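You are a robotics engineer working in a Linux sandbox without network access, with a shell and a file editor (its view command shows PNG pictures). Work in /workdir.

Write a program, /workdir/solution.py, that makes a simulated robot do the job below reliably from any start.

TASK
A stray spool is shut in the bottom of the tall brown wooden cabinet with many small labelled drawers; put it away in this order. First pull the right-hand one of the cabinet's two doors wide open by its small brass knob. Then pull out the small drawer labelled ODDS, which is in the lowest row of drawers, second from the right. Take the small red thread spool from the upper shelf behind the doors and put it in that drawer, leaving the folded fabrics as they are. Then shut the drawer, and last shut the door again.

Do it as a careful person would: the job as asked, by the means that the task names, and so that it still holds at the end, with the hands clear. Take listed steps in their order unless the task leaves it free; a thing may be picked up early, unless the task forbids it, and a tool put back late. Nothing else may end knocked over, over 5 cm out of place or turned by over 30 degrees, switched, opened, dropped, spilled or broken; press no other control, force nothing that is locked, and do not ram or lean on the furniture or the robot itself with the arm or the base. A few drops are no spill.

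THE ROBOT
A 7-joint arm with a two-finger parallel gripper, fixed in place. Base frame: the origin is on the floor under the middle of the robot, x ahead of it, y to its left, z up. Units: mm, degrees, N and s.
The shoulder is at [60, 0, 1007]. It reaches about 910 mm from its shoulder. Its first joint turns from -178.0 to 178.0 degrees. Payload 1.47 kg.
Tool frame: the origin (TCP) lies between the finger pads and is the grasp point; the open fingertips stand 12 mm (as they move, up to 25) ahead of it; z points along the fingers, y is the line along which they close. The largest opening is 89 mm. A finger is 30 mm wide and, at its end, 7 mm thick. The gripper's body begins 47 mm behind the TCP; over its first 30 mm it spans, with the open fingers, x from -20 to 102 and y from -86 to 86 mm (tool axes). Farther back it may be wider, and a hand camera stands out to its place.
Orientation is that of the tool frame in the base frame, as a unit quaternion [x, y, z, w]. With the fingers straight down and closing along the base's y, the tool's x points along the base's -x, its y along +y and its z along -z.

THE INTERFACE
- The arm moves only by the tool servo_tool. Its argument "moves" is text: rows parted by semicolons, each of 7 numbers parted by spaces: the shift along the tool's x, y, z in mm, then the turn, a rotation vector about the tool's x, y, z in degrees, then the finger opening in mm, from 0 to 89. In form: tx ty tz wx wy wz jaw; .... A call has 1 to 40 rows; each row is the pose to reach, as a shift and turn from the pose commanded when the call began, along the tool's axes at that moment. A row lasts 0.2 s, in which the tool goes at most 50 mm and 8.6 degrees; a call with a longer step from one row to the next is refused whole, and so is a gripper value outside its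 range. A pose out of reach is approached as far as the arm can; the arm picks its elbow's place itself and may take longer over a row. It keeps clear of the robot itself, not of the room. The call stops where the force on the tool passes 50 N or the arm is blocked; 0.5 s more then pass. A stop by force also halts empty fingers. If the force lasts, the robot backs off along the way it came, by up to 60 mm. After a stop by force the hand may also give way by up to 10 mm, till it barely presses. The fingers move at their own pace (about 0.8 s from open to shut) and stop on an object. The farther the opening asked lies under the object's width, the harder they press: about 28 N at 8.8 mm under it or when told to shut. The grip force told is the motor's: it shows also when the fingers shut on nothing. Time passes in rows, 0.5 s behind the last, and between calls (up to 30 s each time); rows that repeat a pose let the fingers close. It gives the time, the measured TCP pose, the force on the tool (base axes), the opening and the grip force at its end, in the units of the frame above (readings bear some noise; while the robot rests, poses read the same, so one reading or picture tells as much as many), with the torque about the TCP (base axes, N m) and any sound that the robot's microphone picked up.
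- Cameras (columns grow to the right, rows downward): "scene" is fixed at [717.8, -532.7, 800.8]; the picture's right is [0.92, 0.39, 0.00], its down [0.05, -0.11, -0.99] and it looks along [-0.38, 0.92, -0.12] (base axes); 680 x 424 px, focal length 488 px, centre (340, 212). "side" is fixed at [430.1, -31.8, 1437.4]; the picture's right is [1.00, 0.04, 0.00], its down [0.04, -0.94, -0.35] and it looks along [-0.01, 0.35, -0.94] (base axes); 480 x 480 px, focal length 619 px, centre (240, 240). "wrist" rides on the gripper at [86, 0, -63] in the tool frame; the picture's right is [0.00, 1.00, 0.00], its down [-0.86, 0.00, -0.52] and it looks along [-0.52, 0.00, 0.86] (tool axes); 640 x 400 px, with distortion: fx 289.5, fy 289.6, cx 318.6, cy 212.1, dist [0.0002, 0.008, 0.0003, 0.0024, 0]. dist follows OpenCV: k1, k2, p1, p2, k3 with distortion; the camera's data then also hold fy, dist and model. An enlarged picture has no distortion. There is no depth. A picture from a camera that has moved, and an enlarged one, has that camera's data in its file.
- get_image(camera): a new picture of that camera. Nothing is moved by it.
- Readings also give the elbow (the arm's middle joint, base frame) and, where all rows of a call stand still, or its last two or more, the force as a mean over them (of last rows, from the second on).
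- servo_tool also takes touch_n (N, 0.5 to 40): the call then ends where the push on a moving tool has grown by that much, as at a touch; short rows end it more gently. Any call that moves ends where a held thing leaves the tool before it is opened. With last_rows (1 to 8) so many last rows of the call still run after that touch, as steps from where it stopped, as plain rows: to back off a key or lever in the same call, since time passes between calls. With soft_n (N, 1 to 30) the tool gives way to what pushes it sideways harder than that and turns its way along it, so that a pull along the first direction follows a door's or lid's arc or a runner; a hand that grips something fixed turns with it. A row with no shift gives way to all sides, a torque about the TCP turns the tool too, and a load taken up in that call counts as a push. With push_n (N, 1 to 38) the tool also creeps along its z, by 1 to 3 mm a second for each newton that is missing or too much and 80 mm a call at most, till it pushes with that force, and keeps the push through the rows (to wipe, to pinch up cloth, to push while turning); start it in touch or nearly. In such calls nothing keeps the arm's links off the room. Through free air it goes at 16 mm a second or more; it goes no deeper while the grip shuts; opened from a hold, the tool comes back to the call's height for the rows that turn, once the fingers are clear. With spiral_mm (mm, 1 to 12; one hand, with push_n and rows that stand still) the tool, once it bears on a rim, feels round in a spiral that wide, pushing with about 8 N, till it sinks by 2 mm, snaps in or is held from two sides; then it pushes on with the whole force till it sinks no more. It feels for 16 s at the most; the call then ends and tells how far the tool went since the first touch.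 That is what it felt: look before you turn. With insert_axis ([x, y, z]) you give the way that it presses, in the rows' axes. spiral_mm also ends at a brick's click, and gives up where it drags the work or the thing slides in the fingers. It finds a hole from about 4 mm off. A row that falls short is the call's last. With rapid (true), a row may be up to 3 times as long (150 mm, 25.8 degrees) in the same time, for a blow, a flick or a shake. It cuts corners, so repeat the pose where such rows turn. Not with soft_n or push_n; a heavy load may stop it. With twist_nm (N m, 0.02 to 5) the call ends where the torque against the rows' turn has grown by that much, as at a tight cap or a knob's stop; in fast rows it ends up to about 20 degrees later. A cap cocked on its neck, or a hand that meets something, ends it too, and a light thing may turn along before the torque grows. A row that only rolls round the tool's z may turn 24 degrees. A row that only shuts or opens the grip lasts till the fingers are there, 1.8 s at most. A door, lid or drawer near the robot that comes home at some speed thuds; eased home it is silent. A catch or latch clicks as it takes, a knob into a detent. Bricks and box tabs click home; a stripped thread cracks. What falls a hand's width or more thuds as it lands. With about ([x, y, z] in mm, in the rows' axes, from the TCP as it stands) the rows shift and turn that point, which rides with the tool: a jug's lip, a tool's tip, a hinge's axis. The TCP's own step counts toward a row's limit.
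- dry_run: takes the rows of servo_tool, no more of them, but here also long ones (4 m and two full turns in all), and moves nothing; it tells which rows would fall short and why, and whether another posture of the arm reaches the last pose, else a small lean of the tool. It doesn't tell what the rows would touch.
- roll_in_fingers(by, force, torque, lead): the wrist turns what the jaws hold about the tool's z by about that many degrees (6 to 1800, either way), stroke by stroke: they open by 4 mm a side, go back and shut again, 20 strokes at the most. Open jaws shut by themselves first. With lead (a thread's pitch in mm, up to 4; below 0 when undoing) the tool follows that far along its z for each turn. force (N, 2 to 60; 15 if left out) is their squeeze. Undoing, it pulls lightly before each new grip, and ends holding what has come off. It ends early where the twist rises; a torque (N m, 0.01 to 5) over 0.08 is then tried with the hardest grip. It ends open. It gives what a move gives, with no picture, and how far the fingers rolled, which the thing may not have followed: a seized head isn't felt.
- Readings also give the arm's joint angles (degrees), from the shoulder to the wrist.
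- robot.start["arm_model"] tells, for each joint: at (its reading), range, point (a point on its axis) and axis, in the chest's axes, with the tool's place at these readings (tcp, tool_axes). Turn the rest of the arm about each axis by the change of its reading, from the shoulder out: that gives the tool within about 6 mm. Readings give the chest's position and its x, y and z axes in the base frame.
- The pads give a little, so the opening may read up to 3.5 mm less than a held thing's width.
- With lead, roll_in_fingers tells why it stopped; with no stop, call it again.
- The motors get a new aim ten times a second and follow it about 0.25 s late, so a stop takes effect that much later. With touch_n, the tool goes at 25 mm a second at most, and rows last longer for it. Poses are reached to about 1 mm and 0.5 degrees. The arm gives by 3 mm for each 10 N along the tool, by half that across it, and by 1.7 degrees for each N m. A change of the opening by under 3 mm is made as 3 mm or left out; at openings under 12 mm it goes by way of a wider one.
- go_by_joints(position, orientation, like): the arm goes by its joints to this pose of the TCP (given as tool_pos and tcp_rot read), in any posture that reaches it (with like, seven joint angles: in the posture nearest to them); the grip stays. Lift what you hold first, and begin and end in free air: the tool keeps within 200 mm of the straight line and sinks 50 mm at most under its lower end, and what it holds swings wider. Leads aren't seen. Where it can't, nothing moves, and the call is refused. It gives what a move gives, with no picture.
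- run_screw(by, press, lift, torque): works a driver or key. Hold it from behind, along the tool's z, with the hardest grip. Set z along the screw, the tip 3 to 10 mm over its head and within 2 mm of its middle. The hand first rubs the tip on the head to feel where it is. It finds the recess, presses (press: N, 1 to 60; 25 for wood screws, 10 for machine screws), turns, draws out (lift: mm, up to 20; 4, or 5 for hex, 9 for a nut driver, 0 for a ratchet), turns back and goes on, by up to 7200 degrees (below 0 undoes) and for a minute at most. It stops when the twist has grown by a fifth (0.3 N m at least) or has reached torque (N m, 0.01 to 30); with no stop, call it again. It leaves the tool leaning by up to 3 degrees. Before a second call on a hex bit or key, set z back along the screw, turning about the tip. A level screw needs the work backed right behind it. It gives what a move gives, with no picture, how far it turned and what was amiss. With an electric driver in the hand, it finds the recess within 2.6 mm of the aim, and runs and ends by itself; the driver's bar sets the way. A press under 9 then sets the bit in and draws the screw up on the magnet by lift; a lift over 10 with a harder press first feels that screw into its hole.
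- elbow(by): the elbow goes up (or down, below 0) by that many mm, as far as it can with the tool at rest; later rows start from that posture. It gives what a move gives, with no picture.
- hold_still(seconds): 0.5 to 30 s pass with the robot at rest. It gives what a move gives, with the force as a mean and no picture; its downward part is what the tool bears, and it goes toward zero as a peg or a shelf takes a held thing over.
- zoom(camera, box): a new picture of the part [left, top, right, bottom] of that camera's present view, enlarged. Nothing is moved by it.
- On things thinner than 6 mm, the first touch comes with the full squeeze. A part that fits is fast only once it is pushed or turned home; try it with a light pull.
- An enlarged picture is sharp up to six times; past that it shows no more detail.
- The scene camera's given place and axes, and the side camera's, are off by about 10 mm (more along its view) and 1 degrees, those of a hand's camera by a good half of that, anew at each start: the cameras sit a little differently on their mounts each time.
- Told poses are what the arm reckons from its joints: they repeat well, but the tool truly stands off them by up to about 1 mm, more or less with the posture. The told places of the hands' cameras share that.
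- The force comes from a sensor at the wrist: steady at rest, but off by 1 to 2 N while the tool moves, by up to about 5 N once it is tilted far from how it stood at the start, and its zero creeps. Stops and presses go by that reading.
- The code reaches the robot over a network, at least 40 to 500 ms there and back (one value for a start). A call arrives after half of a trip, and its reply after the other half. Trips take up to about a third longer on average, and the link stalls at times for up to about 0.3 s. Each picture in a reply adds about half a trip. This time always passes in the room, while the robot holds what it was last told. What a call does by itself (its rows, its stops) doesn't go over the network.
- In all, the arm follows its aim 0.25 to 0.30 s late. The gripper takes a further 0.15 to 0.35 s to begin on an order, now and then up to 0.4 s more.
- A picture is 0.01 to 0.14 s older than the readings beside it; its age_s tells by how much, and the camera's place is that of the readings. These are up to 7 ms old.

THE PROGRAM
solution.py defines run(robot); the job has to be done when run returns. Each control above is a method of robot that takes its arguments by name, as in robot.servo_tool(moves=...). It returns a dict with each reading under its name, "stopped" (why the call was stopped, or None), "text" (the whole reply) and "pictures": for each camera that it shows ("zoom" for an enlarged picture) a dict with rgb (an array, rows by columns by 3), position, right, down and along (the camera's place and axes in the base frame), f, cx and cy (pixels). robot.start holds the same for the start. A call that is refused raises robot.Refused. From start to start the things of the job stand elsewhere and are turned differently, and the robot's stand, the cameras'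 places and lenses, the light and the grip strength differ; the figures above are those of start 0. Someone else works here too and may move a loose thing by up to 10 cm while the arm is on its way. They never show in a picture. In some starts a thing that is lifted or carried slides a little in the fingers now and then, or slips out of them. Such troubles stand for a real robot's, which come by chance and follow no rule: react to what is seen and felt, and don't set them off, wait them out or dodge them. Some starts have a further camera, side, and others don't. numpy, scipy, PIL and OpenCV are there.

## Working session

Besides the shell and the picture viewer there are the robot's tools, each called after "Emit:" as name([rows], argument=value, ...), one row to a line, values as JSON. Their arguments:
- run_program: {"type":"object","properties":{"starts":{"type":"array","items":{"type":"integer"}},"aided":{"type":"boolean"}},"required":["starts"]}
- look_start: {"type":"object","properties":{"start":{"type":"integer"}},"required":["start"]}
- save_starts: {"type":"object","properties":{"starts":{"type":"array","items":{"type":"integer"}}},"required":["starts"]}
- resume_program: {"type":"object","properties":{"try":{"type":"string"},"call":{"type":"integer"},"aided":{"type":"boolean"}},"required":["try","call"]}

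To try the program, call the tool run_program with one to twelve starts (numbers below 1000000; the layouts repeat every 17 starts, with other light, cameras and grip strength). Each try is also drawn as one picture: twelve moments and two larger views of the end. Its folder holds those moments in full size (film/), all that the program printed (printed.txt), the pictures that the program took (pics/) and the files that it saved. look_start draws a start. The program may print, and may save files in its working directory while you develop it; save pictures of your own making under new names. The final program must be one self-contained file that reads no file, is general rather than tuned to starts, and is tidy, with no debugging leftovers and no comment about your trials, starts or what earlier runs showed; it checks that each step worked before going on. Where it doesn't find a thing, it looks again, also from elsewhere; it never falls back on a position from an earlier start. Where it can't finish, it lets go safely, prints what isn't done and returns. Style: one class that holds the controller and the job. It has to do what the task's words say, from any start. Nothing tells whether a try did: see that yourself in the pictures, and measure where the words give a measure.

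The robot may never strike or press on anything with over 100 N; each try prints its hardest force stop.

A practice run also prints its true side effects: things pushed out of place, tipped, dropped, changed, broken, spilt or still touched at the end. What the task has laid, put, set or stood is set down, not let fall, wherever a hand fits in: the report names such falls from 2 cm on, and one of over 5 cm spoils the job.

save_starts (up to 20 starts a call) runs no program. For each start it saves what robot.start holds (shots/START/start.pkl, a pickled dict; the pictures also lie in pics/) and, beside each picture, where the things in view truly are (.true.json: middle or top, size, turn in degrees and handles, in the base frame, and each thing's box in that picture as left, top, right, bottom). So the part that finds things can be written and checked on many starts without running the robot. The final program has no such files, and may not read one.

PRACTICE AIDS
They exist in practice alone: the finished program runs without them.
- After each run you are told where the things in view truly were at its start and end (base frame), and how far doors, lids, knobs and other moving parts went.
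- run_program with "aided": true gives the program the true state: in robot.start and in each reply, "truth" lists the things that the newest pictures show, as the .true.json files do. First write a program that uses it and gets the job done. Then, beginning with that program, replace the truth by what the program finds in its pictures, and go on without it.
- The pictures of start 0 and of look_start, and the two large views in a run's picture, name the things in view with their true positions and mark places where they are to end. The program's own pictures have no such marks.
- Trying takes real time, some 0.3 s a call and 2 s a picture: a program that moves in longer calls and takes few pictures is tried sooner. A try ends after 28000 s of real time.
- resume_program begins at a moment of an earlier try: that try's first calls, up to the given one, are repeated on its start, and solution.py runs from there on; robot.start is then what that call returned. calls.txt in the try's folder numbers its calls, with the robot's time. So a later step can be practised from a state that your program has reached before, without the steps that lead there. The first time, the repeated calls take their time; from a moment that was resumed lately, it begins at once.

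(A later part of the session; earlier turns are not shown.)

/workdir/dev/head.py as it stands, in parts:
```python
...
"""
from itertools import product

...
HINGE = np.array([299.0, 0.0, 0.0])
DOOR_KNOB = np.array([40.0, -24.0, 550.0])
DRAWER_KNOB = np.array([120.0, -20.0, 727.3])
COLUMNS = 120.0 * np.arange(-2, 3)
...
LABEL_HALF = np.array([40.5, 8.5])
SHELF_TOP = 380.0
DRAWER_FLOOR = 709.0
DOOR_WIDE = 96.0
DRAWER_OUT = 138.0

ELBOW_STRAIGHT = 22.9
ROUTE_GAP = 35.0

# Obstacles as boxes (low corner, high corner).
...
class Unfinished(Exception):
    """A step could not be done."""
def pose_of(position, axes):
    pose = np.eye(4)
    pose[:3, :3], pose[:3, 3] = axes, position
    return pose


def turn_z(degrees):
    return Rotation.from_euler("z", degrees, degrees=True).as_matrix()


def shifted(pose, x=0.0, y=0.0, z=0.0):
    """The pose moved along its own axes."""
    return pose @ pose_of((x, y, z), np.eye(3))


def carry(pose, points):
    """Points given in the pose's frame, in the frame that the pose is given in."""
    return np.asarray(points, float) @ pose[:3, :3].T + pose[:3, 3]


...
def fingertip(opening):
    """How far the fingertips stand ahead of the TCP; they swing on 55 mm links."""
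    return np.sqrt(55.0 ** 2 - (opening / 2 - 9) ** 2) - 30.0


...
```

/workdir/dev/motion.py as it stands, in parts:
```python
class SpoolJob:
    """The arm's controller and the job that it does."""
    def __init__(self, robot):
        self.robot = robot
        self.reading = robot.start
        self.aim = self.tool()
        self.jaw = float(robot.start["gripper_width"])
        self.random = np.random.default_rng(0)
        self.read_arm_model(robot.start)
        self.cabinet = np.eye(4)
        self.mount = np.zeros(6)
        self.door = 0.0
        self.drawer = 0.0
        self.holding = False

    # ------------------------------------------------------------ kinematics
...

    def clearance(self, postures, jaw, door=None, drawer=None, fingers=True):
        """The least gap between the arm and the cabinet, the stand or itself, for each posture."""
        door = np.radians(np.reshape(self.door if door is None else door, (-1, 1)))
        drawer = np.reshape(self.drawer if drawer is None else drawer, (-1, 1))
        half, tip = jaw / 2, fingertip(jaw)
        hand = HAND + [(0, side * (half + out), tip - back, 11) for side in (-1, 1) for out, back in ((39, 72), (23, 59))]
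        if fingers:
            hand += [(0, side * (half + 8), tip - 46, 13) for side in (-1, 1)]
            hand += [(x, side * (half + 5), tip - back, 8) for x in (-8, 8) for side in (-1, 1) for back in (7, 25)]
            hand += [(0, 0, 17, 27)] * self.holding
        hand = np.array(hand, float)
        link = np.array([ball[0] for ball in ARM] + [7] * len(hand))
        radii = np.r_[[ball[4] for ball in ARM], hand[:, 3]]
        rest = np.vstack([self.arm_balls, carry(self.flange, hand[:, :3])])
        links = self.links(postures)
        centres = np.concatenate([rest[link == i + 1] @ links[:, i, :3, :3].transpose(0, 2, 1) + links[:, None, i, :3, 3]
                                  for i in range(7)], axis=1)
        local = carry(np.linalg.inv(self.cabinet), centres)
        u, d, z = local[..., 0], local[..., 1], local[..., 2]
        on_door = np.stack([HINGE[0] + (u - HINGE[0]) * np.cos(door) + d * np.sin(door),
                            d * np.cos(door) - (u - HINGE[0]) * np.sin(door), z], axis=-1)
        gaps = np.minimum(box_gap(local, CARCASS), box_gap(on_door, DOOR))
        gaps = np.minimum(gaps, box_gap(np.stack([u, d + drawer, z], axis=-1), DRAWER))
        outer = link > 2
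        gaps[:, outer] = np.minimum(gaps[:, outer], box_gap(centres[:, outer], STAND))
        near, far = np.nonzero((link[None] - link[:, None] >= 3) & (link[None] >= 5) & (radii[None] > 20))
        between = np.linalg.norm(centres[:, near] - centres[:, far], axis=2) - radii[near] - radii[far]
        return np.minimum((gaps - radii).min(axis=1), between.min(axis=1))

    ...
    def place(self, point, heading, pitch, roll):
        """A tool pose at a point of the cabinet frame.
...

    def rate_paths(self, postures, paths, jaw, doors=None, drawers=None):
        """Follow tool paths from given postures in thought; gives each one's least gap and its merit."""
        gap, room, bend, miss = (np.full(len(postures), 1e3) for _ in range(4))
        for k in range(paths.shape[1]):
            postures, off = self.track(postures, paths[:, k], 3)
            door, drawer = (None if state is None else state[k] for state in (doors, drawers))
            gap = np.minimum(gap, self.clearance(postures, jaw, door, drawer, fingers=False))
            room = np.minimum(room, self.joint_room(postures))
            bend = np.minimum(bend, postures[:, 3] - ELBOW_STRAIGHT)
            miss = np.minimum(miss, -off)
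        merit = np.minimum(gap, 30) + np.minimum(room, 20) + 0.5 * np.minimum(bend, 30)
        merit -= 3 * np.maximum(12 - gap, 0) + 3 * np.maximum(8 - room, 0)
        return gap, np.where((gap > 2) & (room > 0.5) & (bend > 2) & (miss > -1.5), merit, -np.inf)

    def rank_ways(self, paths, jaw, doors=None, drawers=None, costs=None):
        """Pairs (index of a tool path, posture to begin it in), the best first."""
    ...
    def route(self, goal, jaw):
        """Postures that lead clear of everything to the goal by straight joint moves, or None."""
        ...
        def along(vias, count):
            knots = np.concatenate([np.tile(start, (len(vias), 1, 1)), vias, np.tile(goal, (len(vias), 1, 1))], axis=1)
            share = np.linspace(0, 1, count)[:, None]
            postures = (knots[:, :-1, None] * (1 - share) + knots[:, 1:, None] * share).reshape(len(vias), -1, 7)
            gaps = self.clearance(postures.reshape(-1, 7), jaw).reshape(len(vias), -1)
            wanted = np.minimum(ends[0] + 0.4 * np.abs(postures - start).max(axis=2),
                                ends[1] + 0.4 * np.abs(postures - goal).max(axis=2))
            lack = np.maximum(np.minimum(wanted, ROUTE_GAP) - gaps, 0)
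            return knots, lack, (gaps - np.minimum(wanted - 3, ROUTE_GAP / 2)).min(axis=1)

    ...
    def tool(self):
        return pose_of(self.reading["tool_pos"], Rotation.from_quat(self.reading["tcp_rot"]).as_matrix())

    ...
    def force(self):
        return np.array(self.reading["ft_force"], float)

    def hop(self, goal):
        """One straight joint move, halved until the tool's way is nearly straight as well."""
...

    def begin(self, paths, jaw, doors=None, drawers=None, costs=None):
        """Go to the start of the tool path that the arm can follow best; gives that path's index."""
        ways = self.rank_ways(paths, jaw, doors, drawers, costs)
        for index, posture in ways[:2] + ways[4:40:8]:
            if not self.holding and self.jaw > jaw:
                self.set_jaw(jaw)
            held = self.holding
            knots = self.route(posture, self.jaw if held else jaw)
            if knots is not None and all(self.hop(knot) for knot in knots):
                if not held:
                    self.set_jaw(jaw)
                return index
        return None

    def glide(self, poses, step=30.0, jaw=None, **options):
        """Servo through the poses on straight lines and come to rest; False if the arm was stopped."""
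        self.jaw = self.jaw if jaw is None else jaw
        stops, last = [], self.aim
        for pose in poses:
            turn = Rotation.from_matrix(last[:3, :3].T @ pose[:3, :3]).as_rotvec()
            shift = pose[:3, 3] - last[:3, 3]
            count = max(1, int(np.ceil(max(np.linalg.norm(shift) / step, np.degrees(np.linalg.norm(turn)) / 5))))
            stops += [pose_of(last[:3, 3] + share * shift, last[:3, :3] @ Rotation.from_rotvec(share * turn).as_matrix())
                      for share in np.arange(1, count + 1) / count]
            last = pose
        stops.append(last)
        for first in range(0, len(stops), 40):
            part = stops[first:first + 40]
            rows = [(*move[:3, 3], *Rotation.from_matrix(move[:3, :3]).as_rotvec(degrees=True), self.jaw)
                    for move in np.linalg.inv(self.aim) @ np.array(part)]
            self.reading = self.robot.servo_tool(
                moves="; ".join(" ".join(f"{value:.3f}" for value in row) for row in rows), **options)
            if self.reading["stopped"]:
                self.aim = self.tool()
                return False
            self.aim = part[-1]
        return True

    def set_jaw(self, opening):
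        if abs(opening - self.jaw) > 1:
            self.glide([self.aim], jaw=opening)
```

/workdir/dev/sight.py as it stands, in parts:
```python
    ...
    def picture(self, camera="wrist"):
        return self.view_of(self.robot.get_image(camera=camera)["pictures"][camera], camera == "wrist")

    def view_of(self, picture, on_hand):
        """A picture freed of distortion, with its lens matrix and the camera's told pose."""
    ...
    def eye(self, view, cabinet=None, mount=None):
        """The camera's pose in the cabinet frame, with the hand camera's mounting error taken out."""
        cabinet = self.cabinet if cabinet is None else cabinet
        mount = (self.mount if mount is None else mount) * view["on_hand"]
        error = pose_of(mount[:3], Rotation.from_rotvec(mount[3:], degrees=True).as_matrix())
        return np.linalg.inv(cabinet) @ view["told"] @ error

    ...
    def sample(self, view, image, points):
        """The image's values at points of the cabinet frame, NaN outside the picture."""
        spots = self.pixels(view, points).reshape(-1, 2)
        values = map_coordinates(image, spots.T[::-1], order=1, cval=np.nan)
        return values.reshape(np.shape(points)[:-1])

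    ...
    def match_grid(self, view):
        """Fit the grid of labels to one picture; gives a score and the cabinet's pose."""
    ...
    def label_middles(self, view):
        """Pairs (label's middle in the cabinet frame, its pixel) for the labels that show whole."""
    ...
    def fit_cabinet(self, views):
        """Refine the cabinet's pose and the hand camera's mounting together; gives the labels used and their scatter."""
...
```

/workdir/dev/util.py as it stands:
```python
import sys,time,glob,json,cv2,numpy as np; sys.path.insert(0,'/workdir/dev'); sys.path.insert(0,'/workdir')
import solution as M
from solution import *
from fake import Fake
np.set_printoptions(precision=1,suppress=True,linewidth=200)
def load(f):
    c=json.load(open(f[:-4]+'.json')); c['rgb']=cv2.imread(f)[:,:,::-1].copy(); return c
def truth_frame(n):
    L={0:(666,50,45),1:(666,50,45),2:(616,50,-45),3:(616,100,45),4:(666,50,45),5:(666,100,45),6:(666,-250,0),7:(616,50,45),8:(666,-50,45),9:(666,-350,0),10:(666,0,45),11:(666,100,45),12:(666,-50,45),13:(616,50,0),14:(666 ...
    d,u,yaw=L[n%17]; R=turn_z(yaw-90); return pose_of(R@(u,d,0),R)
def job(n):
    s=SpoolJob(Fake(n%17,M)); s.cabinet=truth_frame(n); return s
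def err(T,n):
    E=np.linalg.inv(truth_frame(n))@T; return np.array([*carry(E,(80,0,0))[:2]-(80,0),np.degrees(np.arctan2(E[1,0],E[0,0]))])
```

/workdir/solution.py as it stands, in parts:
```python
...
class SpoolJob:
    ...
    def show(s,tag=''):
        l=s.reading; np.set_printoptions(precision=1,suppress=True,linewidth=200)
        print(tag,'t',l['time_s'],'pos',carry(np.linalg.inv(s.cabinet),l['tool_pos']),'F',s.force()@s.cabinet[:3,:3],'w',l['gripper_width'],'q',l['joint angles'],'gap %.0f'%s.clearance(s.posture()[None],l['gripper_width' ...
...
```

View /workdir/v.png

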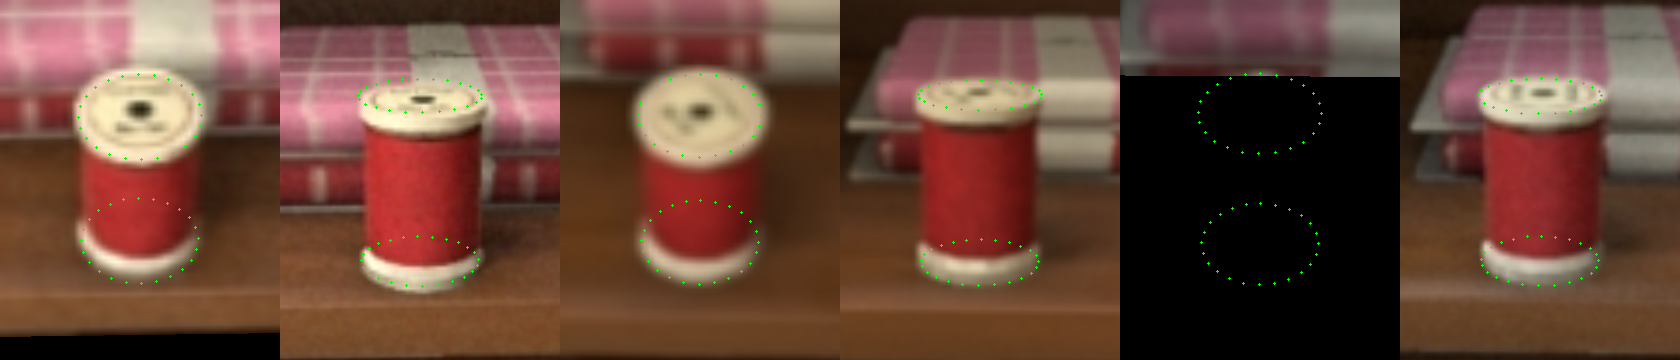

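```bash
cd /workdir; python3 - <<'E'
s=open('dev/motion.py').read()
s=s.replace("""        self.door = 0.0
        self.drawer = 0.0
        self.holding = False
""","""        self.state = {"door": 0.0, "drawer": 0.0}
        self.route_gap = 70.0
        self.holding = None
""")
s=s.replace("def clearance(self, postures, jaw, door=None, drawer=None, fingers=True):","def clearance(self, postures, jaw, state=None, fingers=True):")
s=s.replace("""        door = np.radians(np.reshape(self.door if door is None else door, (-1, 1)))
        drawer = np.reshape(self.drawer if drawer is None else drawer, (-1, 1))
""","""        state = state or self.state
        door, drawer = np.radians(state["door"]), state["drawer"]
""")
s=s.replace("* self.holding","* (self.holding is not None)")
s=s.replace("def rate_paths(self, postures, paths, jaw, doors=None, drawers=None):","def rate_paths(self, postures, paths, jaw, states=None):")
s=s.replace("""            door, drawer = (None if state is None else state[k] for state in (doors, drawers))
""","").replace("self.clearance(postures, jaw, door, drawer, fingers=False)","self.clearance(postures, jaw, states and states[k], fingers=False)")
s=s.replace("doors=None, drawers=None","states=None").replace("doors, drawers","states").replace("ROUTE_GAP / 2","18").replace("ROUTE_GAP","self.route_gap")
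a=s.index("    def begin("); b=s.index("    def glide(")
s=s[:a]+'''    def begin(self, paths, jaw, states=None, costs=None):
        """Go to the start of the tool path that the arm can follow best; gives that path's index, or None."""
        ways = self.rank_ways(paths, jaw, states, costs)
        for index, posture in ways[:2] + ways[4:40:8]:
            if self.holding is None and self.jaw > jaw:
                self.set_jaw(jaw)
            knots = self.route(posture, jaw)
            if knots is not None and all(self.hop(knot) for knot in knots):
                if self.holding is None:
                    self.set_jaw(jaw)
                return index
            if self.holding is not None and not self.grips(SPOOL_WIDTHS):
                break
        return None

'''+s[b:]
s+='''    def grips(self, widths):
        return widths[0] < self.reading["gripper_width"] < widths[1]

    def close_on(self, widths):
        """Shut the fingers; tells whether they hold something of such a width."""
        self.glide([self.aim] * 2, jaw=0.0)
        return self.grips(widths)

'''
open('dev/motion.py','w').write(s)
s=open('dev/head.py').read()
s=s.replace("ROUTE_GAP = 35.0\n","").replace("SHELF_TOP = 380.0\n","SHELF_TOP = 380.0\nFABRIC_TOP = 413.0\n")
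s=s.replace("ELBOW_STRAIGHT = 22.9","""KNOB_WIDTHS = (15.0, 28.0)
TRAVEL = {"door": 100.0, "drawer": 144.0}
TOLERANCE = {"door": 2.0, "drawer": 7.0}

SPOOL_RADIUS = 15.0
SPOOL_HALF = 22.0
SPOOL_WIDTHS = (22.0, 48.0)

ELBOW_STRAIGHT = 22.9""")
open('dev/head.py','w').write(s)
E
cat >> dev/sight.py <<'E'
    def brass_score(self, view, centres):
        """How much more like brass a knob-sized disc at each centre is than its surroundings."""
        red, green, blue = cv2.GaussianBlur(view["rgb"], (0, 0), 1).transpose(2, 0, 1)
        brass = (green - blue - 0.7 * (red - green)) / (red + green + blue + 40)
        sight = unit(centres - self.eye(view)[:3, 3])
        side = unit(np.cross(sight, (0, 0, 1)))
        angles = np.radians(np.arange(0, 360, 20))[:, None]
        circle = np.cos(angles) * side[:, None] + np.sin(angles) * np.cross(sight, side)[:, None]
        disc, ring = (sum(self.sample(view, brass, centres[:, None] + radius * circle).mean(axis=1) for radius in radii)
                      / len(radii) for radii in ((4, 6.5, 8.5), (13.5, 16)))
        return np.nan_to_num(disc - ring)

    def knob(self, part, state):
        """The middle of the door's or the drawer's knob, and the heading that faces it."""
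        if part == "door":
            return HINGE + turn_z(state) @ (DOOR_KNOB - HINGE), state
        return DRAWER_KNOB - (0, state, 0), 0.0

    def knob_state(self, view, part):
        """How far open the door or the drawer is, told by its knob; None if the knob doesn't show."""
        states = np.linspace(0, TRAVEL[part], 401)
        scores = self.brass_score(view, np.array([self.knob(part, state)[0] for state in states]))
        if scores.max() < 0.03:
            return None
        return states[np.argmax(scores - 0.004 * np.minimum(np.abs(states - self.state[part]) / TOLERANCE[part], 2))]

    def spool_score(self, views, centres, axes):
        """How well red thread between two pale flanges fits the views at each of these places, up to 1."""
        total = np.zeros(len(centres))
        centres, axes = centres[:, None], axes[:, None]
        for view in views:
            if "red" not in view:
                view["red"], view["pale"] = spool_colours(view["rgb"])
            toward = unit(self.eye(view)[:3, 3] - centres)
            facing = (toward * axes).sum(axis=2, keepdims=True)
            front = unit(toward - facing * axes)
            side = np.cross(axes, front)
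            near_end = np.where(facing < 0, -axes, axes)

            def mean_on(colour, radius, angles, heights):
                angle, height = np.array(list(product(np.radians(angles), heights))).T[:, :, None]
                points = centres + radius * (np.cos(angle) * front + np.sin(angle) * side) + height * near_end
                return np.nan_to_num(self.sample(view, view[colour], points)).mean(axis=1)

            thread = mean_on("red", 14.3, (-58, -25, 0, 25, 58), (-16, -8, 0, 8, 14))
            rims = mean_on("pale", SPOOL_RADIUS, (-55, -25, 0, 25, 55), (-20, 20))
            face = mean_on("pale", 13.0, range(0, 360, 40), (SPOOL_HALF,))
            beside = mean_on("red", 17.5, (-90, 90), (-12, -4, 4, 12))
            total += np.sqrt(thread * (rims + face) / 2) - 0.2 * beside
        return total / len(views)

    def find_spool(self, views, low, high, floors):
        """The spool's middle and axis, standing or lying on one of the floors within a range of u and d; or None."""
        places = np.array(list(product(np.arange(low[0], high[0] + 1, 4.0), np.arange(low[1], high[1] + 1, 4.0))))
        poses = [(floor + SPOOL_HALF, None) for floor in floors]
        poses += [(floor + SPOOL_RADIUS, yaw) for floor in floors for yaw in range(0, 180, 15)]
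        reddish = cv2.dilate(spool_colours(views[-1]["rgb"])[0], np.ones((25, 25), np.uint8))

        def scores(guesses, height, lying):
            yaw = np.radians(guesses[:, 2])
            axes = np.c_[np.cos(yaw), np.sin(yaw), 0 * yaw] if lying else np.tile((0.0, 0.0, 1.0), (len(yaw), 1))
            centres = np.c_[guesses[:, :2], np.full(len(yaw), height)]
            return self.spool_score(views, centres, axes), centres, axes

        rough = []
        for height, yaw in poses:
            likely = places[self.sample(views[-1], reddish, np.c_[places, np.full(len(places), height)]) > 0.5]
            if len(likely):
                guesses = np.c_[likely, np.full(len(likely), yaw or 0)]
                fit = scores(guesses, height, yaw is not None)[0]
                rough.append((fit.max() + 0.1 * (yaw is None), guesses[fit.argmax()], height, yaw is not None))
        best, spool = SPOOL_LIKENESS, None
        for _, guess, height, lying in sorted(rough, key=lambda entry: -entry[0])[:4]:
            for step in (2.0, 1.0, 0.4):
                steps = step * np.arange(-3, 4)
                guesses = guess + np.array(list(product(steps, steps, 2 * steps if lying else [0])))
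                fit, centres, axes = scores(guesses, height, lying)
                guess = guesses[fit.argmax()]
            if fit.max() > best:
                best, spool = fit.max(), (centres[fit.argmax()], axes[fit.argmax()])
        return spool

E
sed -i 's/^SPOOL_WIDTHS = (22.0, 48.0)/SPOOL_WIDTHS = (22.0, 48.0)\nSPOOL_LIKENESS = 0.6/' dev/head.py
cat >> dev/head.py <<'E'

def unit(vectors):
    return vectors / (np.linalg.norm(vectors, axis=-1, keepdims=True) + 1e-9)


def spool_colours(rgb):
    """How red and how pale each pixel is, from 0 to 1."""
    red, green, blue = cv2.GaussianBlur(rgb, (0, 0), 0.7).transpose(2, 0, 1) + 3
    redness = np.clip((0.52 - green / red) / 0.17, 0, 1) * np.clip((blue / green - 0.5) / 0.2, 0, 1)
    paleness = np.clip((green / red - 0.62) / 0.2, 0, 1) * np.clip((green / np.median(green) - 1.0) / 0.7, 0, 1)
    return redness * np.clip((red - 15) / 20, 0, 1), paleness

E
cat > dev/job.py <<'E'
    # --------------------------------------------------------------- the job

    def look_from(self, point, heading, pitch):
        """A hand camera view from about this tool pose, or None if the arm can't get there."""
        options = list(product((0, -10, 10), (0, 30, -30), (0, -15, 15)))
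        paths = [[self.place(np.add(point, (0, nearer, 0)), heading + turn, pitch + tip, 180)] for tip, nearer, turn in options]
        costs = [0.6 * abs(tip) + 0.25 * abs(nearer) + 0.5 * abs(turn) for tip, nearer, turn in options]
        return None if self.begin(paths, 50.0, costs=costs) is None else self.picture()

    def rough_views(self):
        """Views to look for the cabinet in: each camera's, then the hand camera's from all round the robot."""
        for fresh in (False, True):
            for camera in sorted(self.robot.start["pictures"]):
                yield self.picture(camera) if fresh else self.view_of(self.robot.start["pictures"][camera], camera == "wrist")
        tucked = np.r_[self.posture()[0], -35, 0, 135, 0, 35, np.clip(self.posture()[6], -170, 170)]
        for bearing in sorted(range(-160, 161, 40), key=lambda bearing: abs(bearing - tucked[0])):
            if self.hop(tucked) and self.hop(np.r_[tucked[:6], 170]):
                tucked = np.r_[bearing, tucked[1:6], 170]
                if self.hop(tucked):
                    yield self.picture()

    def find_cabinet(self):
        for view in self.rough_views():
            score, cabinet = self.match_grid(view)
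            if score > 5:
                self.cabinet = cabinet
                if self.survey():
                    self.route_gap = 35.0
                    return
        raise Unfinished("the cabinet was not found")

    def survey(self):
        """Measure the cabinet's place with the hand camera; the door knobs tell which column of drawers is which."""
        front = self.look_from((20, -200, 850), 0, 58)
        if front is None or self.fit_cabinet([front])[0] < 2:
            return False
        pairs = np.array([DOOR_KNOB * (side, 1, 1) + (u, 0, 0) for u in COLUMNS for side in (-1, 1)])
        near = np.array(list(product((-4, 0, 4), (0,), (-6, -3, 0, 3, 6))))
        scores = self.brass_score(front, (pairs[:, None] + near).reshape(-1, 3)).reshape(5, 2, -1).min(axis=1).max(axis=1)
        if scores.max() < 0.02:
            return False
        self.cabinet = shifted(self.cabinet, x=COLUMNS[scores.argmax()])
        views = [front]
        for pose in (((-70, -160, 900), -40, 50), ((150, -160, 900), 40, 50),
                     ((-30, -150, 980), -30, 45), ((110, -150, 980), 30, 45)):
            view = self.look_from(*pose)
            if view is not None:
                self.fit_cabinet(views + [view])
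                views += [view] * (len(self.label_middles(view)) >= 3)
                count, scatter = self.fit_cabinet(views)
                sights = np.array([self.eye(view)[:3, 2] for view in views])
                if count >= 12 and scatter < 1.2 and (sights @ sights.T).min() < np.cos(np.radians(50)):
                    return True
        return False

    def knob_grip(self, part, state, pitch):
        centre, heading = self.knob(part, state)
        return shifted(self.place(centre - (0, 2 * (part == "drawer"), 0), heading, pitch, 180), z=9 - fingertip(22))

    def search_knob(self, part):
        """Look down on the knob's whole way from above and learn how far open the part is."""
        for guess in sorted(np.linspace(0, TRAVEL[part], 4), key=lambda guess: abs(guess - self.state[part])):
            centre, heading = self.knob(part, guess)
            view = self.look_from((*(centre + turn_z(heading) @ (0, -60, 0))[:2], 790 if part == "door" else 860), heading, 72)
            seen = view and self.knob_state(view, part)
            if seen is not None:
                self.state[part] = seen
                return
        raise Unfinished(f"the knob of the {part} was not found")

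    def work_knob(self, part, goal):
        """Take the door or the drawer by its knob and bring it to the goal."""
        for _ in range(4):
            states = np.r_[self.state[part], np.linspace(self.state[part], goal, 13), goal]
            backs = np.r_[-55, np.zeros(13), -55]
            pitches = (45, 50, 55, 60, 65) if part == "door" else (35, 45, 55, 60)
            paths = [[shifted(self.knob_grip(part, state, pitch), z=back) for state, back in zip(states, backs)]
                     for pitch in pitches]
            choice = self.begin(paths, 50.0, [{**self.state, part: state} for state in states])
            if choice is None:
                continue
            seen = self.knob_state(self.picture(), part)
            if seen is None or abs(seen - self.state[part]) > 2 * TOLERANCE[part]:
                self.search_knob(part)
                continue
            moved = self.glide([shifted(paths[choice][1], z=-20)], 15) and self.glide([paths[choice][1]], 4, touch_n=6)
            moved = moved and self.lead_knob(part, goal, pitches[choice])
            self.set_jaw(50.0)
            self.glide([shifted(self.aim, z=-55)], 20)
            seen = self.knob_state(self.picture(), part)
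            if not moved or seen is None or abs(seen - goal) > 2 * TOLERANCE[part]:
                self.search_knob(part)
            if abs(self.state[part] - goal) < TOLERANCE[part] and (moved or goal > 0):
                return
        raise Unfinished(f"the {part} could not be moved as wanted")

    def lead_knob(self, part, goal, pitch):
        """Grip the knob and lead it to the goal, giving way to forces across its way; a shut part is pressed home."""
        tare = self.force()
        if not self.close_on(KNOB_WIDTHS):
            return False
        per_mm = 1.0 if part == "drawer" else np.degrees(1 / np.linalg.norm((DOOR_KNOB - HINGE)[:2]))
        last = goal if goal > 0 else min(5 * per_mm, self.state[part])
        stages = np.linspace(self.state[part], last, 2 + int(abs(last - self.state[part]) / per_mm / 75))
        give = np.zeros(3)

        def grip_at(state):
            return shifted(self.knob_grip(part, state, pitch), *give)

        for first, second in zip(stages, stages[1:]):
            load = self.force() - tare
            for across in (self.aim[:3, 1], np.array([0.0, 0.0, 1.0])):
                if abs(load @ across) > 4:
                    give += 0.15 * (load @ across) * (across @ self.aim[:3, :3])
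            states = np.linspace(first, second, 7)
            done = self.glide([grip_at(state) for state in states[1:]])
            self.state[part] = min(states, key=lambda state: np.linalg.norm((grip_at(state) - self.tool())[:3, 3]))
            if not done or not self.grips(KNOB_WIDTHS):
                return False
        if goal > 0:
            return True
        touched = not self.glide([grip_at(-5 * per_mm)], 1.2, touch_n=6)
        self.state[part] = 0.0
        return touched and np.linalg.norm((grip_at(0) - self.tool())[:3, 3]) < 4

    def spot_spool(self, view):
        return self.find_spool([view], (16, 16), (284, 200), (SHELF_TOP, FABRIC_TOP))

    def search_shelf(self):
        """Look into the cupboard, from several places if need be; gives the view and the spool."""
        for pose in (((135, -125, 565), 0, 45), ((100, -110, 540), -20, 40), ((170, -110, 540), 20, 40),
                     ((135, -90, 500), 0, 35)):
            view = self.look_from(*pose)
            spool = view and self.spot_spool(view)
            if spool is not None:
                return view, spool
        return None, None

    def spool_grip(self, spool, heading, pitch, depth):
        """The tool pose with the fingertips so deep past the spool's axis, a little above its middle."""
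        centre, axis = spool
        return shifted(self.place(centre + (0, 0, 8 if axis[2] else 6), heading, pitch, 180), z=depth - fingertip(30))

    def take_spool(self, view, spool):
        """Grip the spool and draw it out over the shelf's edge; False if it must be looked for again."""
        centre, axis = spool
        if axis[2]:
            grips = list(product(range(-45, 46, 15), (25, 30, 35, 40, 45, 50), (11, 7)))
            jaw = 56.0
        else:
            square = (np.degrees(np.arctan2(axis[1], axis[0])) + 45) % 90 - 45
            grips = list(product(square + np.array([0, -10, 10]), (30, 40, 50, 55), (10,)))
            jaw = 68.0
        paths = [[shifted(self.spool_grip(spool, *grip), z=-back) for back in (70, 35, 0)] for grip in grips]
        costs = [0.8 * max(45 - pitch, 0) + 0.1 * abs(heading) + 3 * (11 - depth) for heading, pitch, depth in grips]
        choice = self.begin(paths, jaw, costs=costs)
        if choice is None:
            return False
        close = self.picture()
        seen = self.spot_spool(close)
        if seen is None or bool(seen[1][2]) != bool(axis[2]) or (np.abs(seen[0] - centre) > (5, 12, 1)).any():
            return False
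        floor = centre[2] - (SPOOL_HALF if axis[2] else SPOOL_RADIUS)
        spool = self.find_spool([view, close], centre[:2] - 8, centre[:2] + 8, (floor,)) or spool
        grip, standoff = self.spool_grip(spool, *grips[choice]), self.aim
        self.glide([shifted(grip, z=-55), shifted(grip, z=-30)], 15)
        self.glide([grip], 4, touch_n=5)
        if np.linalg.norm((self.tool() - grip)[:3, 3]) < 6 and self.close_on(SPOOL_WIDTHS):
            self.holding = {"grip": self.aim, "pitch": grips[choice][1], "upright": bool(axis[2]),
                            "height": self.aim[2, 3] - floor, "depth": grips[choice][2]}
            lifted = pose_of((0, 0, 8), np.eye(3)) @ shifted(self.aim, z=-6)
            if self.glide([lifted], 5) and self.glide([standoff], 15) and self.grips(SPOOL_WIDTHS):
                return True
            if self.grips(SPOOL_WIDTHS):
                return True
            self.holding = None
        self.set_jaw(jaw)
        self.glide([standoff], 15)
        return False

    def set_spool_down(self):
        """Lower the spool into the drawer till it touches the bottom, and let go; False if it was lost before."""
        held = self.holding
        spots = list(product((0, -30, 30, -60, 60), (62, 67, 75), (-55, -70, -85)))
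        height = 30 if held["upright"] else 21
        downs = [shifted(self.place((DRAWER_KNOB[0], d, DRAWER_FLOOR + height + 2), heading, pitch, 180),
                         z=held["depth"] - fingertip(30)) for heading, pitch, d in spots]
        paths = [[pose_of((0, 0, up), np.eye(3)) @ down for up in (100, 60, 30, 0)] for down in downs]
        costs = [2.5 * max(pitch - held["pitch"] - 20, 0) * held["upright"] + 0.1 * abs(heading) for heading, pitch, _ in spots]
        width = self.reading["gripper_width"]
        for _ in range(3):
            choice = self.begin(paths, width + 10, costs=costs)
            if choice is not None and self.glide([paths[choice][2]], 15):
                self.glide([pose_of((0, 0, -12), np.eye(3)) @ paths[choice][3]], 1.5, touch_n=4)
            if not self.grips(SPOOL_WIDTHS):
                break
            if choice is not None:
                if self.tool()[2, 3] < paths[choice][3][2, 3] + 22:
                    break
                self.glide([paths[choice][0]], 15)
        else:
            raise Unfinished("the spool could not be lowered into the drawer")
        placed = self.grips(SPOOL_WIDTHS)
        self.holding = None
        self.glide([self.aim] * 4, jaw=width + 11)
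        if choice is not None:
            self.glide([paths[choice][0]], 12)
        return placed

    def spool_in_drawer(self):
        for pose in (((120, -100, 850), 0, 80), ((120, -150, 860), 0, 65), ((90, -110, 880), -30, 75)):
            view = self.look_from(*pose)
            if view and self.find_spool([view], (84, 22 - self.state["drawer"]), (156, 25), (DRAWER_FLOOR,)):
                return True
        return False

    def move_spool(self):
        for _ in range(8):
            view, spool = self.search_shelf()
            if spool is None:
                if self.spool_in_drawer():
                    return
                raise Unfinished("the spool is neither on the shelf nor in the drawer")
            if self.take_spool(view, spool):
                self.set_spool_down()
                if self.spool_in_drawer():
                    return
        raise Unfinished("the spool could not be brought to the drawer")

    def stand_clear(self):
        view = self.look_from((20, -200, 850), 0, 58)
        for part in ("drawer", "door"):
            seen = view and self.knob_state(view, part)
            if seen is None or seen > TOLERANCE[part]:
                self.search_knob(part)
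                if self.state[part] > TOLERANCE[part]:
                    self.work_knob(part, 0.0)

    def let_go(self):
        """Leave off safely: a held spool goes back where it was taken from, and the hand draws back."""
        if self.holding is not None and self.grips(SPOOL_WIDTHS):
            grip = self.holding["grip"]
            if self.begin([[shifted(grip, z=-back) for back in (70, 35, 0)]], 50.0) is None:
                print("The spool stays in the fingers, as there is no safe place within reach.")
                return
            self.glide([shifted(grip, z=-20)], 15)
            self.glide([grip], 2, touch_n=4)
        elif self.jaw > 0:
            return
        self.holding = None
        self.set_jaw(56.0)
        self.glide([shifted(self.aim, z=-60)], 15)

    def run(self):
        steps = [("find the cabinet", self.find_cabinet),
                 ("open the right-hand door", lambda: self.work_knob("door", DOOR_WIDE)),
                 ("pull out the drawer ODDS", lambda: self.work_knob("drawer", DRAWER_OUT)),
                 ("put the spool in the drawer", self.move_spool),
                 ("shut the drawer", lambda: self.work_knob("drawer", 0.0)),
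                 ("shut the door", lambda: self.work_knob("door", 0.0)),
                 ("stand clear and check that both are shut", self.stand_clear)]
        for number, (_, step) in enumerate(steps):
            try:
                step()
            except (Unfinished, self.robot.Refused) as reason:
                print(f"Stopped, as {reason}. Not done: {'; '.join(name for name, _ in steps[number:])}.")
                with suppress(self.robot.Refused):
                    self.let_go()
                return
        print("The spool is in the drawer ODDS; the drawer and the door are shut.")


def run(robot):
    SpoolJob(robot).run()
E
sed -i 's/^from itertools import product/from contextlib import suppress\nfrom itertools import product/' dev/head.py
cat > dev/trace.py <<'E'


def _trace():
    np.set_printoptions(precision=1, suppress=True, linewidth=220)
    def log(*a): print(*a, file=open('log.txt', 'a'))
    def wrap(name, fmt):
        f = getattr(SpoolJob, name)
        def g(s, *a, **k):
            r = f(s, *a, **k); t = fmt(s, r, a, k)
            if t: log('%6.1f' % s.reading['time_s'], name, t)
            return r
        setattr(SpoolJob, name, g)
    def st(s):
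        l = s.reading; inv = np.linalg.inv(s.cabinet); z = inv[:3, :3] @ s.tool()[:3, 2]
        snd = [x for x in l['text'].split('\n') if 'sound' in x or 'short' in x or 'heard' in x]
        return 'pos %s h%.0f p%.0f F %s w %.1f q %s gap %.0f %s %s' % (carry(inv, l['tool_pos']), np.degrees(np.arctan2(-z[0], z[1])), -np.degrees(np.arcsin(z[2])), s.force() @ s.cabinet[:3, :3], l['gripper_width'], s.posture().round().astype(int).tolist(), s.clearance(s.posture()[None], l['gripper_width'], fingers=False)[0], l['stopped'] or '', snd or '')
    wrap('glide', lambda s, r, a, k: st(s))
    wrap('hop', lambda s, r, a, k: None if r else 'FAILED ' + st(s))
    wrap('route', lambda s, r, a, k: 'NONE' if r is None else None)
    wrap('begin', lambda s, r, a, k: '%s %s' % (r, st(s)))
    wrap('match_grid', lambda s, r, a, k: '%.1f' % r[0])
    wrap('fit_cabinet', lambda s, r, a, k: '%d %.2f mount %s cab %s' % (*r, s.mount, np.r_[s.cabinet[:2, 3], np.degrees(np.arctan2(s.cabinet[1, 0], s.cabinet[0, 0]))].round(2).tolist()))
    wrap('knob_state', lambda s, r, a, k: '%s %s score %.3f (believed %.1f)' % (a[1], r, s.brass_score(a[0], s.knob(a[1], r or 0)[0][None])[0], s.state[a[1]]))
    wrap('find_spool', lambda s, r, a, k: 'None' if r is None else '%s %s score %.2f' % (*r, s.spool_score(a[0], r[0][None], r[1][None])[0]))
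    for n in ('work_knob', 'take_spool', 'set_spool_down', 'search_knob', 'survey', 'lead_knob'): wrap(n, lambda s, r, a, k: '-> %s' % (r,))
_trace()
E
cat > mk.sh <<'E'
#!/bin/sh
cd /workdir; cat dev/head.py dev/motion.py dev/sight.py dev/job.py > solution.py
[ "$1" = clean ] || cat dev/trace.py >> solution.py
E
chmod +x mk.sh; ./mk.sh clean
cat > t.py <<'E'
exec(open('dev/util.py').read())
for n,sp in ((9,(130,40)),(2,(112.3,46.7)),(3,(110.9,41))):
    s=job(n); V=[s.view_of(load(f),True) for f in sorted(glob.glob(f'runs/006_start{n}/pics/*wrist.png'))]
    s.fit_cabinet([V[i] for i in (1,2,3,5,7)]); s.fit_cabinet([V[i] for i in (1,2,3,5,7)])
    for v in (V[6],V[-1]):
        t=time.time(); r=s.spot_spool(v); print(n,sp,r,r and s.spool_score([v],r[0][None],r[1][None]).round(2).tolist(),round(time.time()-t,1))
    for i in range(1,8):
        print(i,[(p,r,'%.3f'%s.brass_score(V[i],s.knob(p,r or 0)[0][None])[0]) for p in ('door','drawer') for r in [s.knob_state(V[i],p)]])
E
OMP_NUM_THREADS=1 python3 t.py | sed 's/np.float64//g'
```

```text
9 (130, 40) (array([130.,  45., 402.]), array([0., 0., 1.])) [0.83] 0.1
9 (130, 40) (array([131.,  42., 402.]), array([0., 0., 1.])) [0.93] 0.1
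1 [('door', None, '0.000'), ('drawer', (0.0), '0.084')]
2 [('door', (0.5), '0.074'), ('drawer', (0.0), '0.041')]
3 [('door', (1.0), '0.068'), ('drawer', None, '0.000')]
4 [('door', (0.0), '0.086'), ('drawer', None, '0.000')]
5 [('door', None, '0.000'), ('drawer', (0.0), '0.100')]
6 [('door', None, '0.017'), ('drawer', (135.72), '0.098')]
7 [('door', None, '-0.010'), ('drawer', None, '-0.000')]
2 (112.3, 46.7) (array([112.4,  47.6, 402. ]), array([0., 0., 1.])) [0.83] 0.1
2 (112.3, 46.7) (array([112.,  53., 402.]), array([0., 0., 1.])) [0.92] 0.1
1 [('door', None, '0.000'), ('drawer', (0.0), '0.079')]
2 [('door', (0.25), '0.054'), ('drawer', None, '0.000')]
3 [('door', (0.25), '0.074'), ('drawer', (0.36), '0.085')]
4 [('door', (0.25), '0.081'), ('drawer', None, '0.000')]
5 [('door', None, '0.000'), ('drawer', (0.0), '0.086')]
6 [('door', None, '0.004'), ('drawer', (135.0), '0.088')]
7 [('door', None, '0.005'), ('drawer', (142.56), '0.036')]
3 (110.9, 41) None None 0.1
3 (110.9, 41) (array([111.8,  47. , 402. ]), array([0., 0., 1.])) [0.93] 0.1
1 [('door', (0.25), '0.063'), ('drawer', (0.0), '0.049')]
2 [('door', (0.5), '0.071'), ('drawer', None, '0.000')]
3 [('door', (0.5), '0.075'), ('drawer', None, '0.000')]
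4 [('door', (0.25), '0.087'), ('drawer', None, '0.000')]
5 [('door', None, '0.000'), ('drawer', (0.0), '0.104')]
6 [('door', None, '0.001'), ('drawer', (119.52), '0.111')]
7 [('door', None, '-0.010'), ('drawer', (130.68), '0.038')]
```

```bash
cd /workdir; ls; cat mk.sh; wc -l dev/*.py; cat dev/head.py
```

```text
an.py
dev
m_scene.png
m_side.png
m_wrist.png
mk.sh
mont.py
pics
runs
shots
solution.py
start0
summ.py
t.py
tc.py
v.png
#!/bin/sh
cd /workdir; cat dev/head.py dev/motion.py dev/sight.py dev/job.py > solution.py
[ "$1" = clean ] || cat dev/trace.py >> solution.py
   24 dev/e1.py
    9 dev/e2.py
   40 dev/e3.py
   16 dev/e4.py
   21 dev/fake.py
  129 dev/head.py
  274 dev/job.py
   37 dev/kin.py
   52 dev/lib.py
  254 dev/motion.py
  232 dev/sight.py
   26 dev/trace.py
   14 dev/util.py
 1128 total
"""Put the red spool from the cabinet's cupboard into the drawer ODDS.

Cabinet frame: u runs to the right along the front, d into the cabinet, z up;
the origin is on the floor under the middle of the front. Poses are 4 x 4
matrices in the base frame. Units are mm, degrees and N.
"""
from contextlib import suppress
from itertools import product

import cv2
import numpy as np
from scipy.ndimage import map_coordinates
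from scipy.optimize import least_squares
from scipy.spatial.transform import Rotation

# The cabinet's build, in its own frame.
HINGE = np.array([299.0, 0.0, 0.0])
DOOR_KNOB = np.array([40.0, -24.0, 550.0])
DRAWER_KNOB = np.array([120.0, -20.0, 727.3])
COLUMNS = 120.0 * np.arange(-2, 3)
ROWS = 761.0 + 85.1 * np.arange(6)
LABELS = np.array([(u, 0.0, z) for z in ROWS for u in COLUMNS])
LABEL_HALF = np.array([40.5, 8.5])
SHELF_TOP = 380.0
FABRIC_TOP = 413.0
DRAWER_FLOOR = 709.0
DOOR_WIDE = 96.0
DRAWER_OUT = 138.0

KNOB_WIDTHS = (15.0, 28.0)
TRAVEL = {"door": 100.0, "drawer": 144.0}
TOLERANCE = {"door": 2.0, "drawer": 7.0}

SPOOL_RADIUS = 15.0
SPOOL_HALF = 22.0
SPOOL_WIDTHS = (22.0, 48.0)
SPOOL_LIKENESS = 0.6

ELBOW_STRAIGHT = 22.9

# Obstacles as boxes (low corner, high corner).
CARCASS = [((-320, 0, 692), (320, 400, 1800)), ((-320, 0, 0), (0, 400, 692)),
           ((299, 0, 0), (320, 400, 692)), ((0, 18, 0), (299, 400, SHELF_TOP)),
           ((50, 74, 0), (215, 400, 414)), ((-52, -36, 538), (-28, 0, 562)),
           ((108, -24, 801), (132, 0, 1800))]
CARCASS += [((u - 12, -24, 716), (u + 12, 0, 1800)) for u in (-240, -120, 0, 240)]
DOOR = [((0, 0, 65), (299, 18, 692)), ((28, -36, 538), (52, 0, 562))]
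DRAWER = [((61, 0, 699), (179, 11, 779)), ((61, 0, 699), (179, 160, DRAWER_FLOOR)),
          ((61, 0, 699), (72, 160, 764)), ((168, 0, 699), (179, 160, 764)),
          ((108, -24, 716), (132, 0, 739))]
STAND = [((-210, -130, 675), (165, 260, 742)), ((-85, -85, 0), (85, 85, 680)),
         ((12, -48, 740), (108, 48, 1000)), ((-170, 175, 740), (-90, 255, 1700))]

# The arm as balls (link, x, y, z from the shoulder with all joints at zero, radius).
ARM = [(1, 0, 0, 0, 62), (2, 0, 0, 110, 55), (2, 0, 0, 190, 52),
       (3, 52, 0, 293, 56), (3, 52, 35, 293, 52), (3, 20, 20, 235, 52),
       (4, 52, -60, 293, 54), (4, 10, -60, 350, 54), (4, -20, -45, 378, 52),
       (4, -25, 0, 393, 50), (4, -25, 0, 453, 46),
       (5, -25, -10, 513, 44), (5, -25, -45, 570, 44), (5, -25, -60, 635, 46),
       (6, -25, 14, 635, 48), (6, -63, 0, 635, 48), (6, -101, 0, 632, 48),
       (6, -101, 0, 683, 43), (6, -101, 0, 723, 43)]
# The gripper's body and camera as balls (x, y, z in the tool frame, radius).
HAND = [(0, 14, -122, 38), (0, -14, -122, 38), (0, 24, -88, 30), (0, -24, -88, 30),
        (-38, 0, -106, 21), (-38, 0, -92, 21), (91, 0, -73, 23), (68, 0, -95, 10), (50, 0, -108, 10)]
HAND += [(x, y, -59, 14) for x in (-11, 11) for y in (-37, -12, 12, 37)]


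class Unfinished(Exception):
    """A step could not be done."""


def pose_of(position, axes):
    pose = np.eye(4)
    pose[:3, :3], pose[:3, 3] = axes, position
    return pose


def turn_z(degrees):
    return Rotation.from_euler("z", degrees, degrees=True).as_matrix()


def shifted(pose, x=0.0, y=0.0, z=0.0):
    """The pose moved along its own axes."""
    return pose @ pose_of((x, y, z), np.eye(3))


def carry(pose, points):
    """Points given in the pose's frame, in the frame that the pose is given in."""
    return np.asarray(points, float) @ pose[:3, :3].T + pose[:3, 3]


def box_gap(points, boxes):
    """Signed distance from each point to the nearest of the boxes."""
    gap = np.full(points.shape[:-1], np.inf)
    for low, high in boxes:
        x, y, z = (np.abs(points[..., i] - (low[i] + high[i]) / 2) - (high[i] - low[i]) / 2 for i in range(3))
        deepest = np.maximum(np.maximum(x, y), z)
        outside = np.sqrt(np.maximum(x, 0) ** 2 + np.maximum(y, 0) ** 2 + np.maximum(z, 0) ** 2)
        gap = np.minimum(gap, outside + np.minimum(deepest, 0))
    return gap


def fingertip(opening):
    """How far the fingertips stand ahead of the TCP; they swing on 55 mm links."""
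    return np.sqrt(55.0 ** 2 - (opening / 2 - 9) ** 2) - 30.0


def band_edges(profile):
    """Where a profile first rises through, and last falls through, the middle of its range."""
    above = profile - (np.percentile(profile, 60) + min(profile[:3].mean(), profile[-3:].mean())) / 2
    inside = np.nonzero(above[1:-1] > 0)[0] + 1
    if not len(inside):
        return np.zeros(2)
    first, last = inside[0], inside[-1]
    return np.array([first - above[first] / max(above[first] - above[first - 1], above[first]),
                     last + above[last] / max(above[last] - above[last + 1], above[last])])


def unit(vectors):
    return vectors / (np.linalg.norm(vectors, axis=-1, keepdims=True) + 1e-9)


def spool_colours(rgb):
    """How red and how pale each pixel is, from 0 to 1."""
    red, green, blue = cv2.GaussianBlur(rgb, (0, 0), 0.7).transpose(2, 0, 1) + 3
    redness = np.clip((0.52 - green / red) / 0.17, 0, 1) * np.clip((blue / green - 0.5) / 0.2, 0, 1)
    paleness = np.clip((green / red - 0.62) / 0.2, 0, 1) * np.clip((green / np.median(green) - 1.0) / 0.7, 0, 1)
    return redness * np.clip((red - 15) / 20, 0, 1), paleness
```

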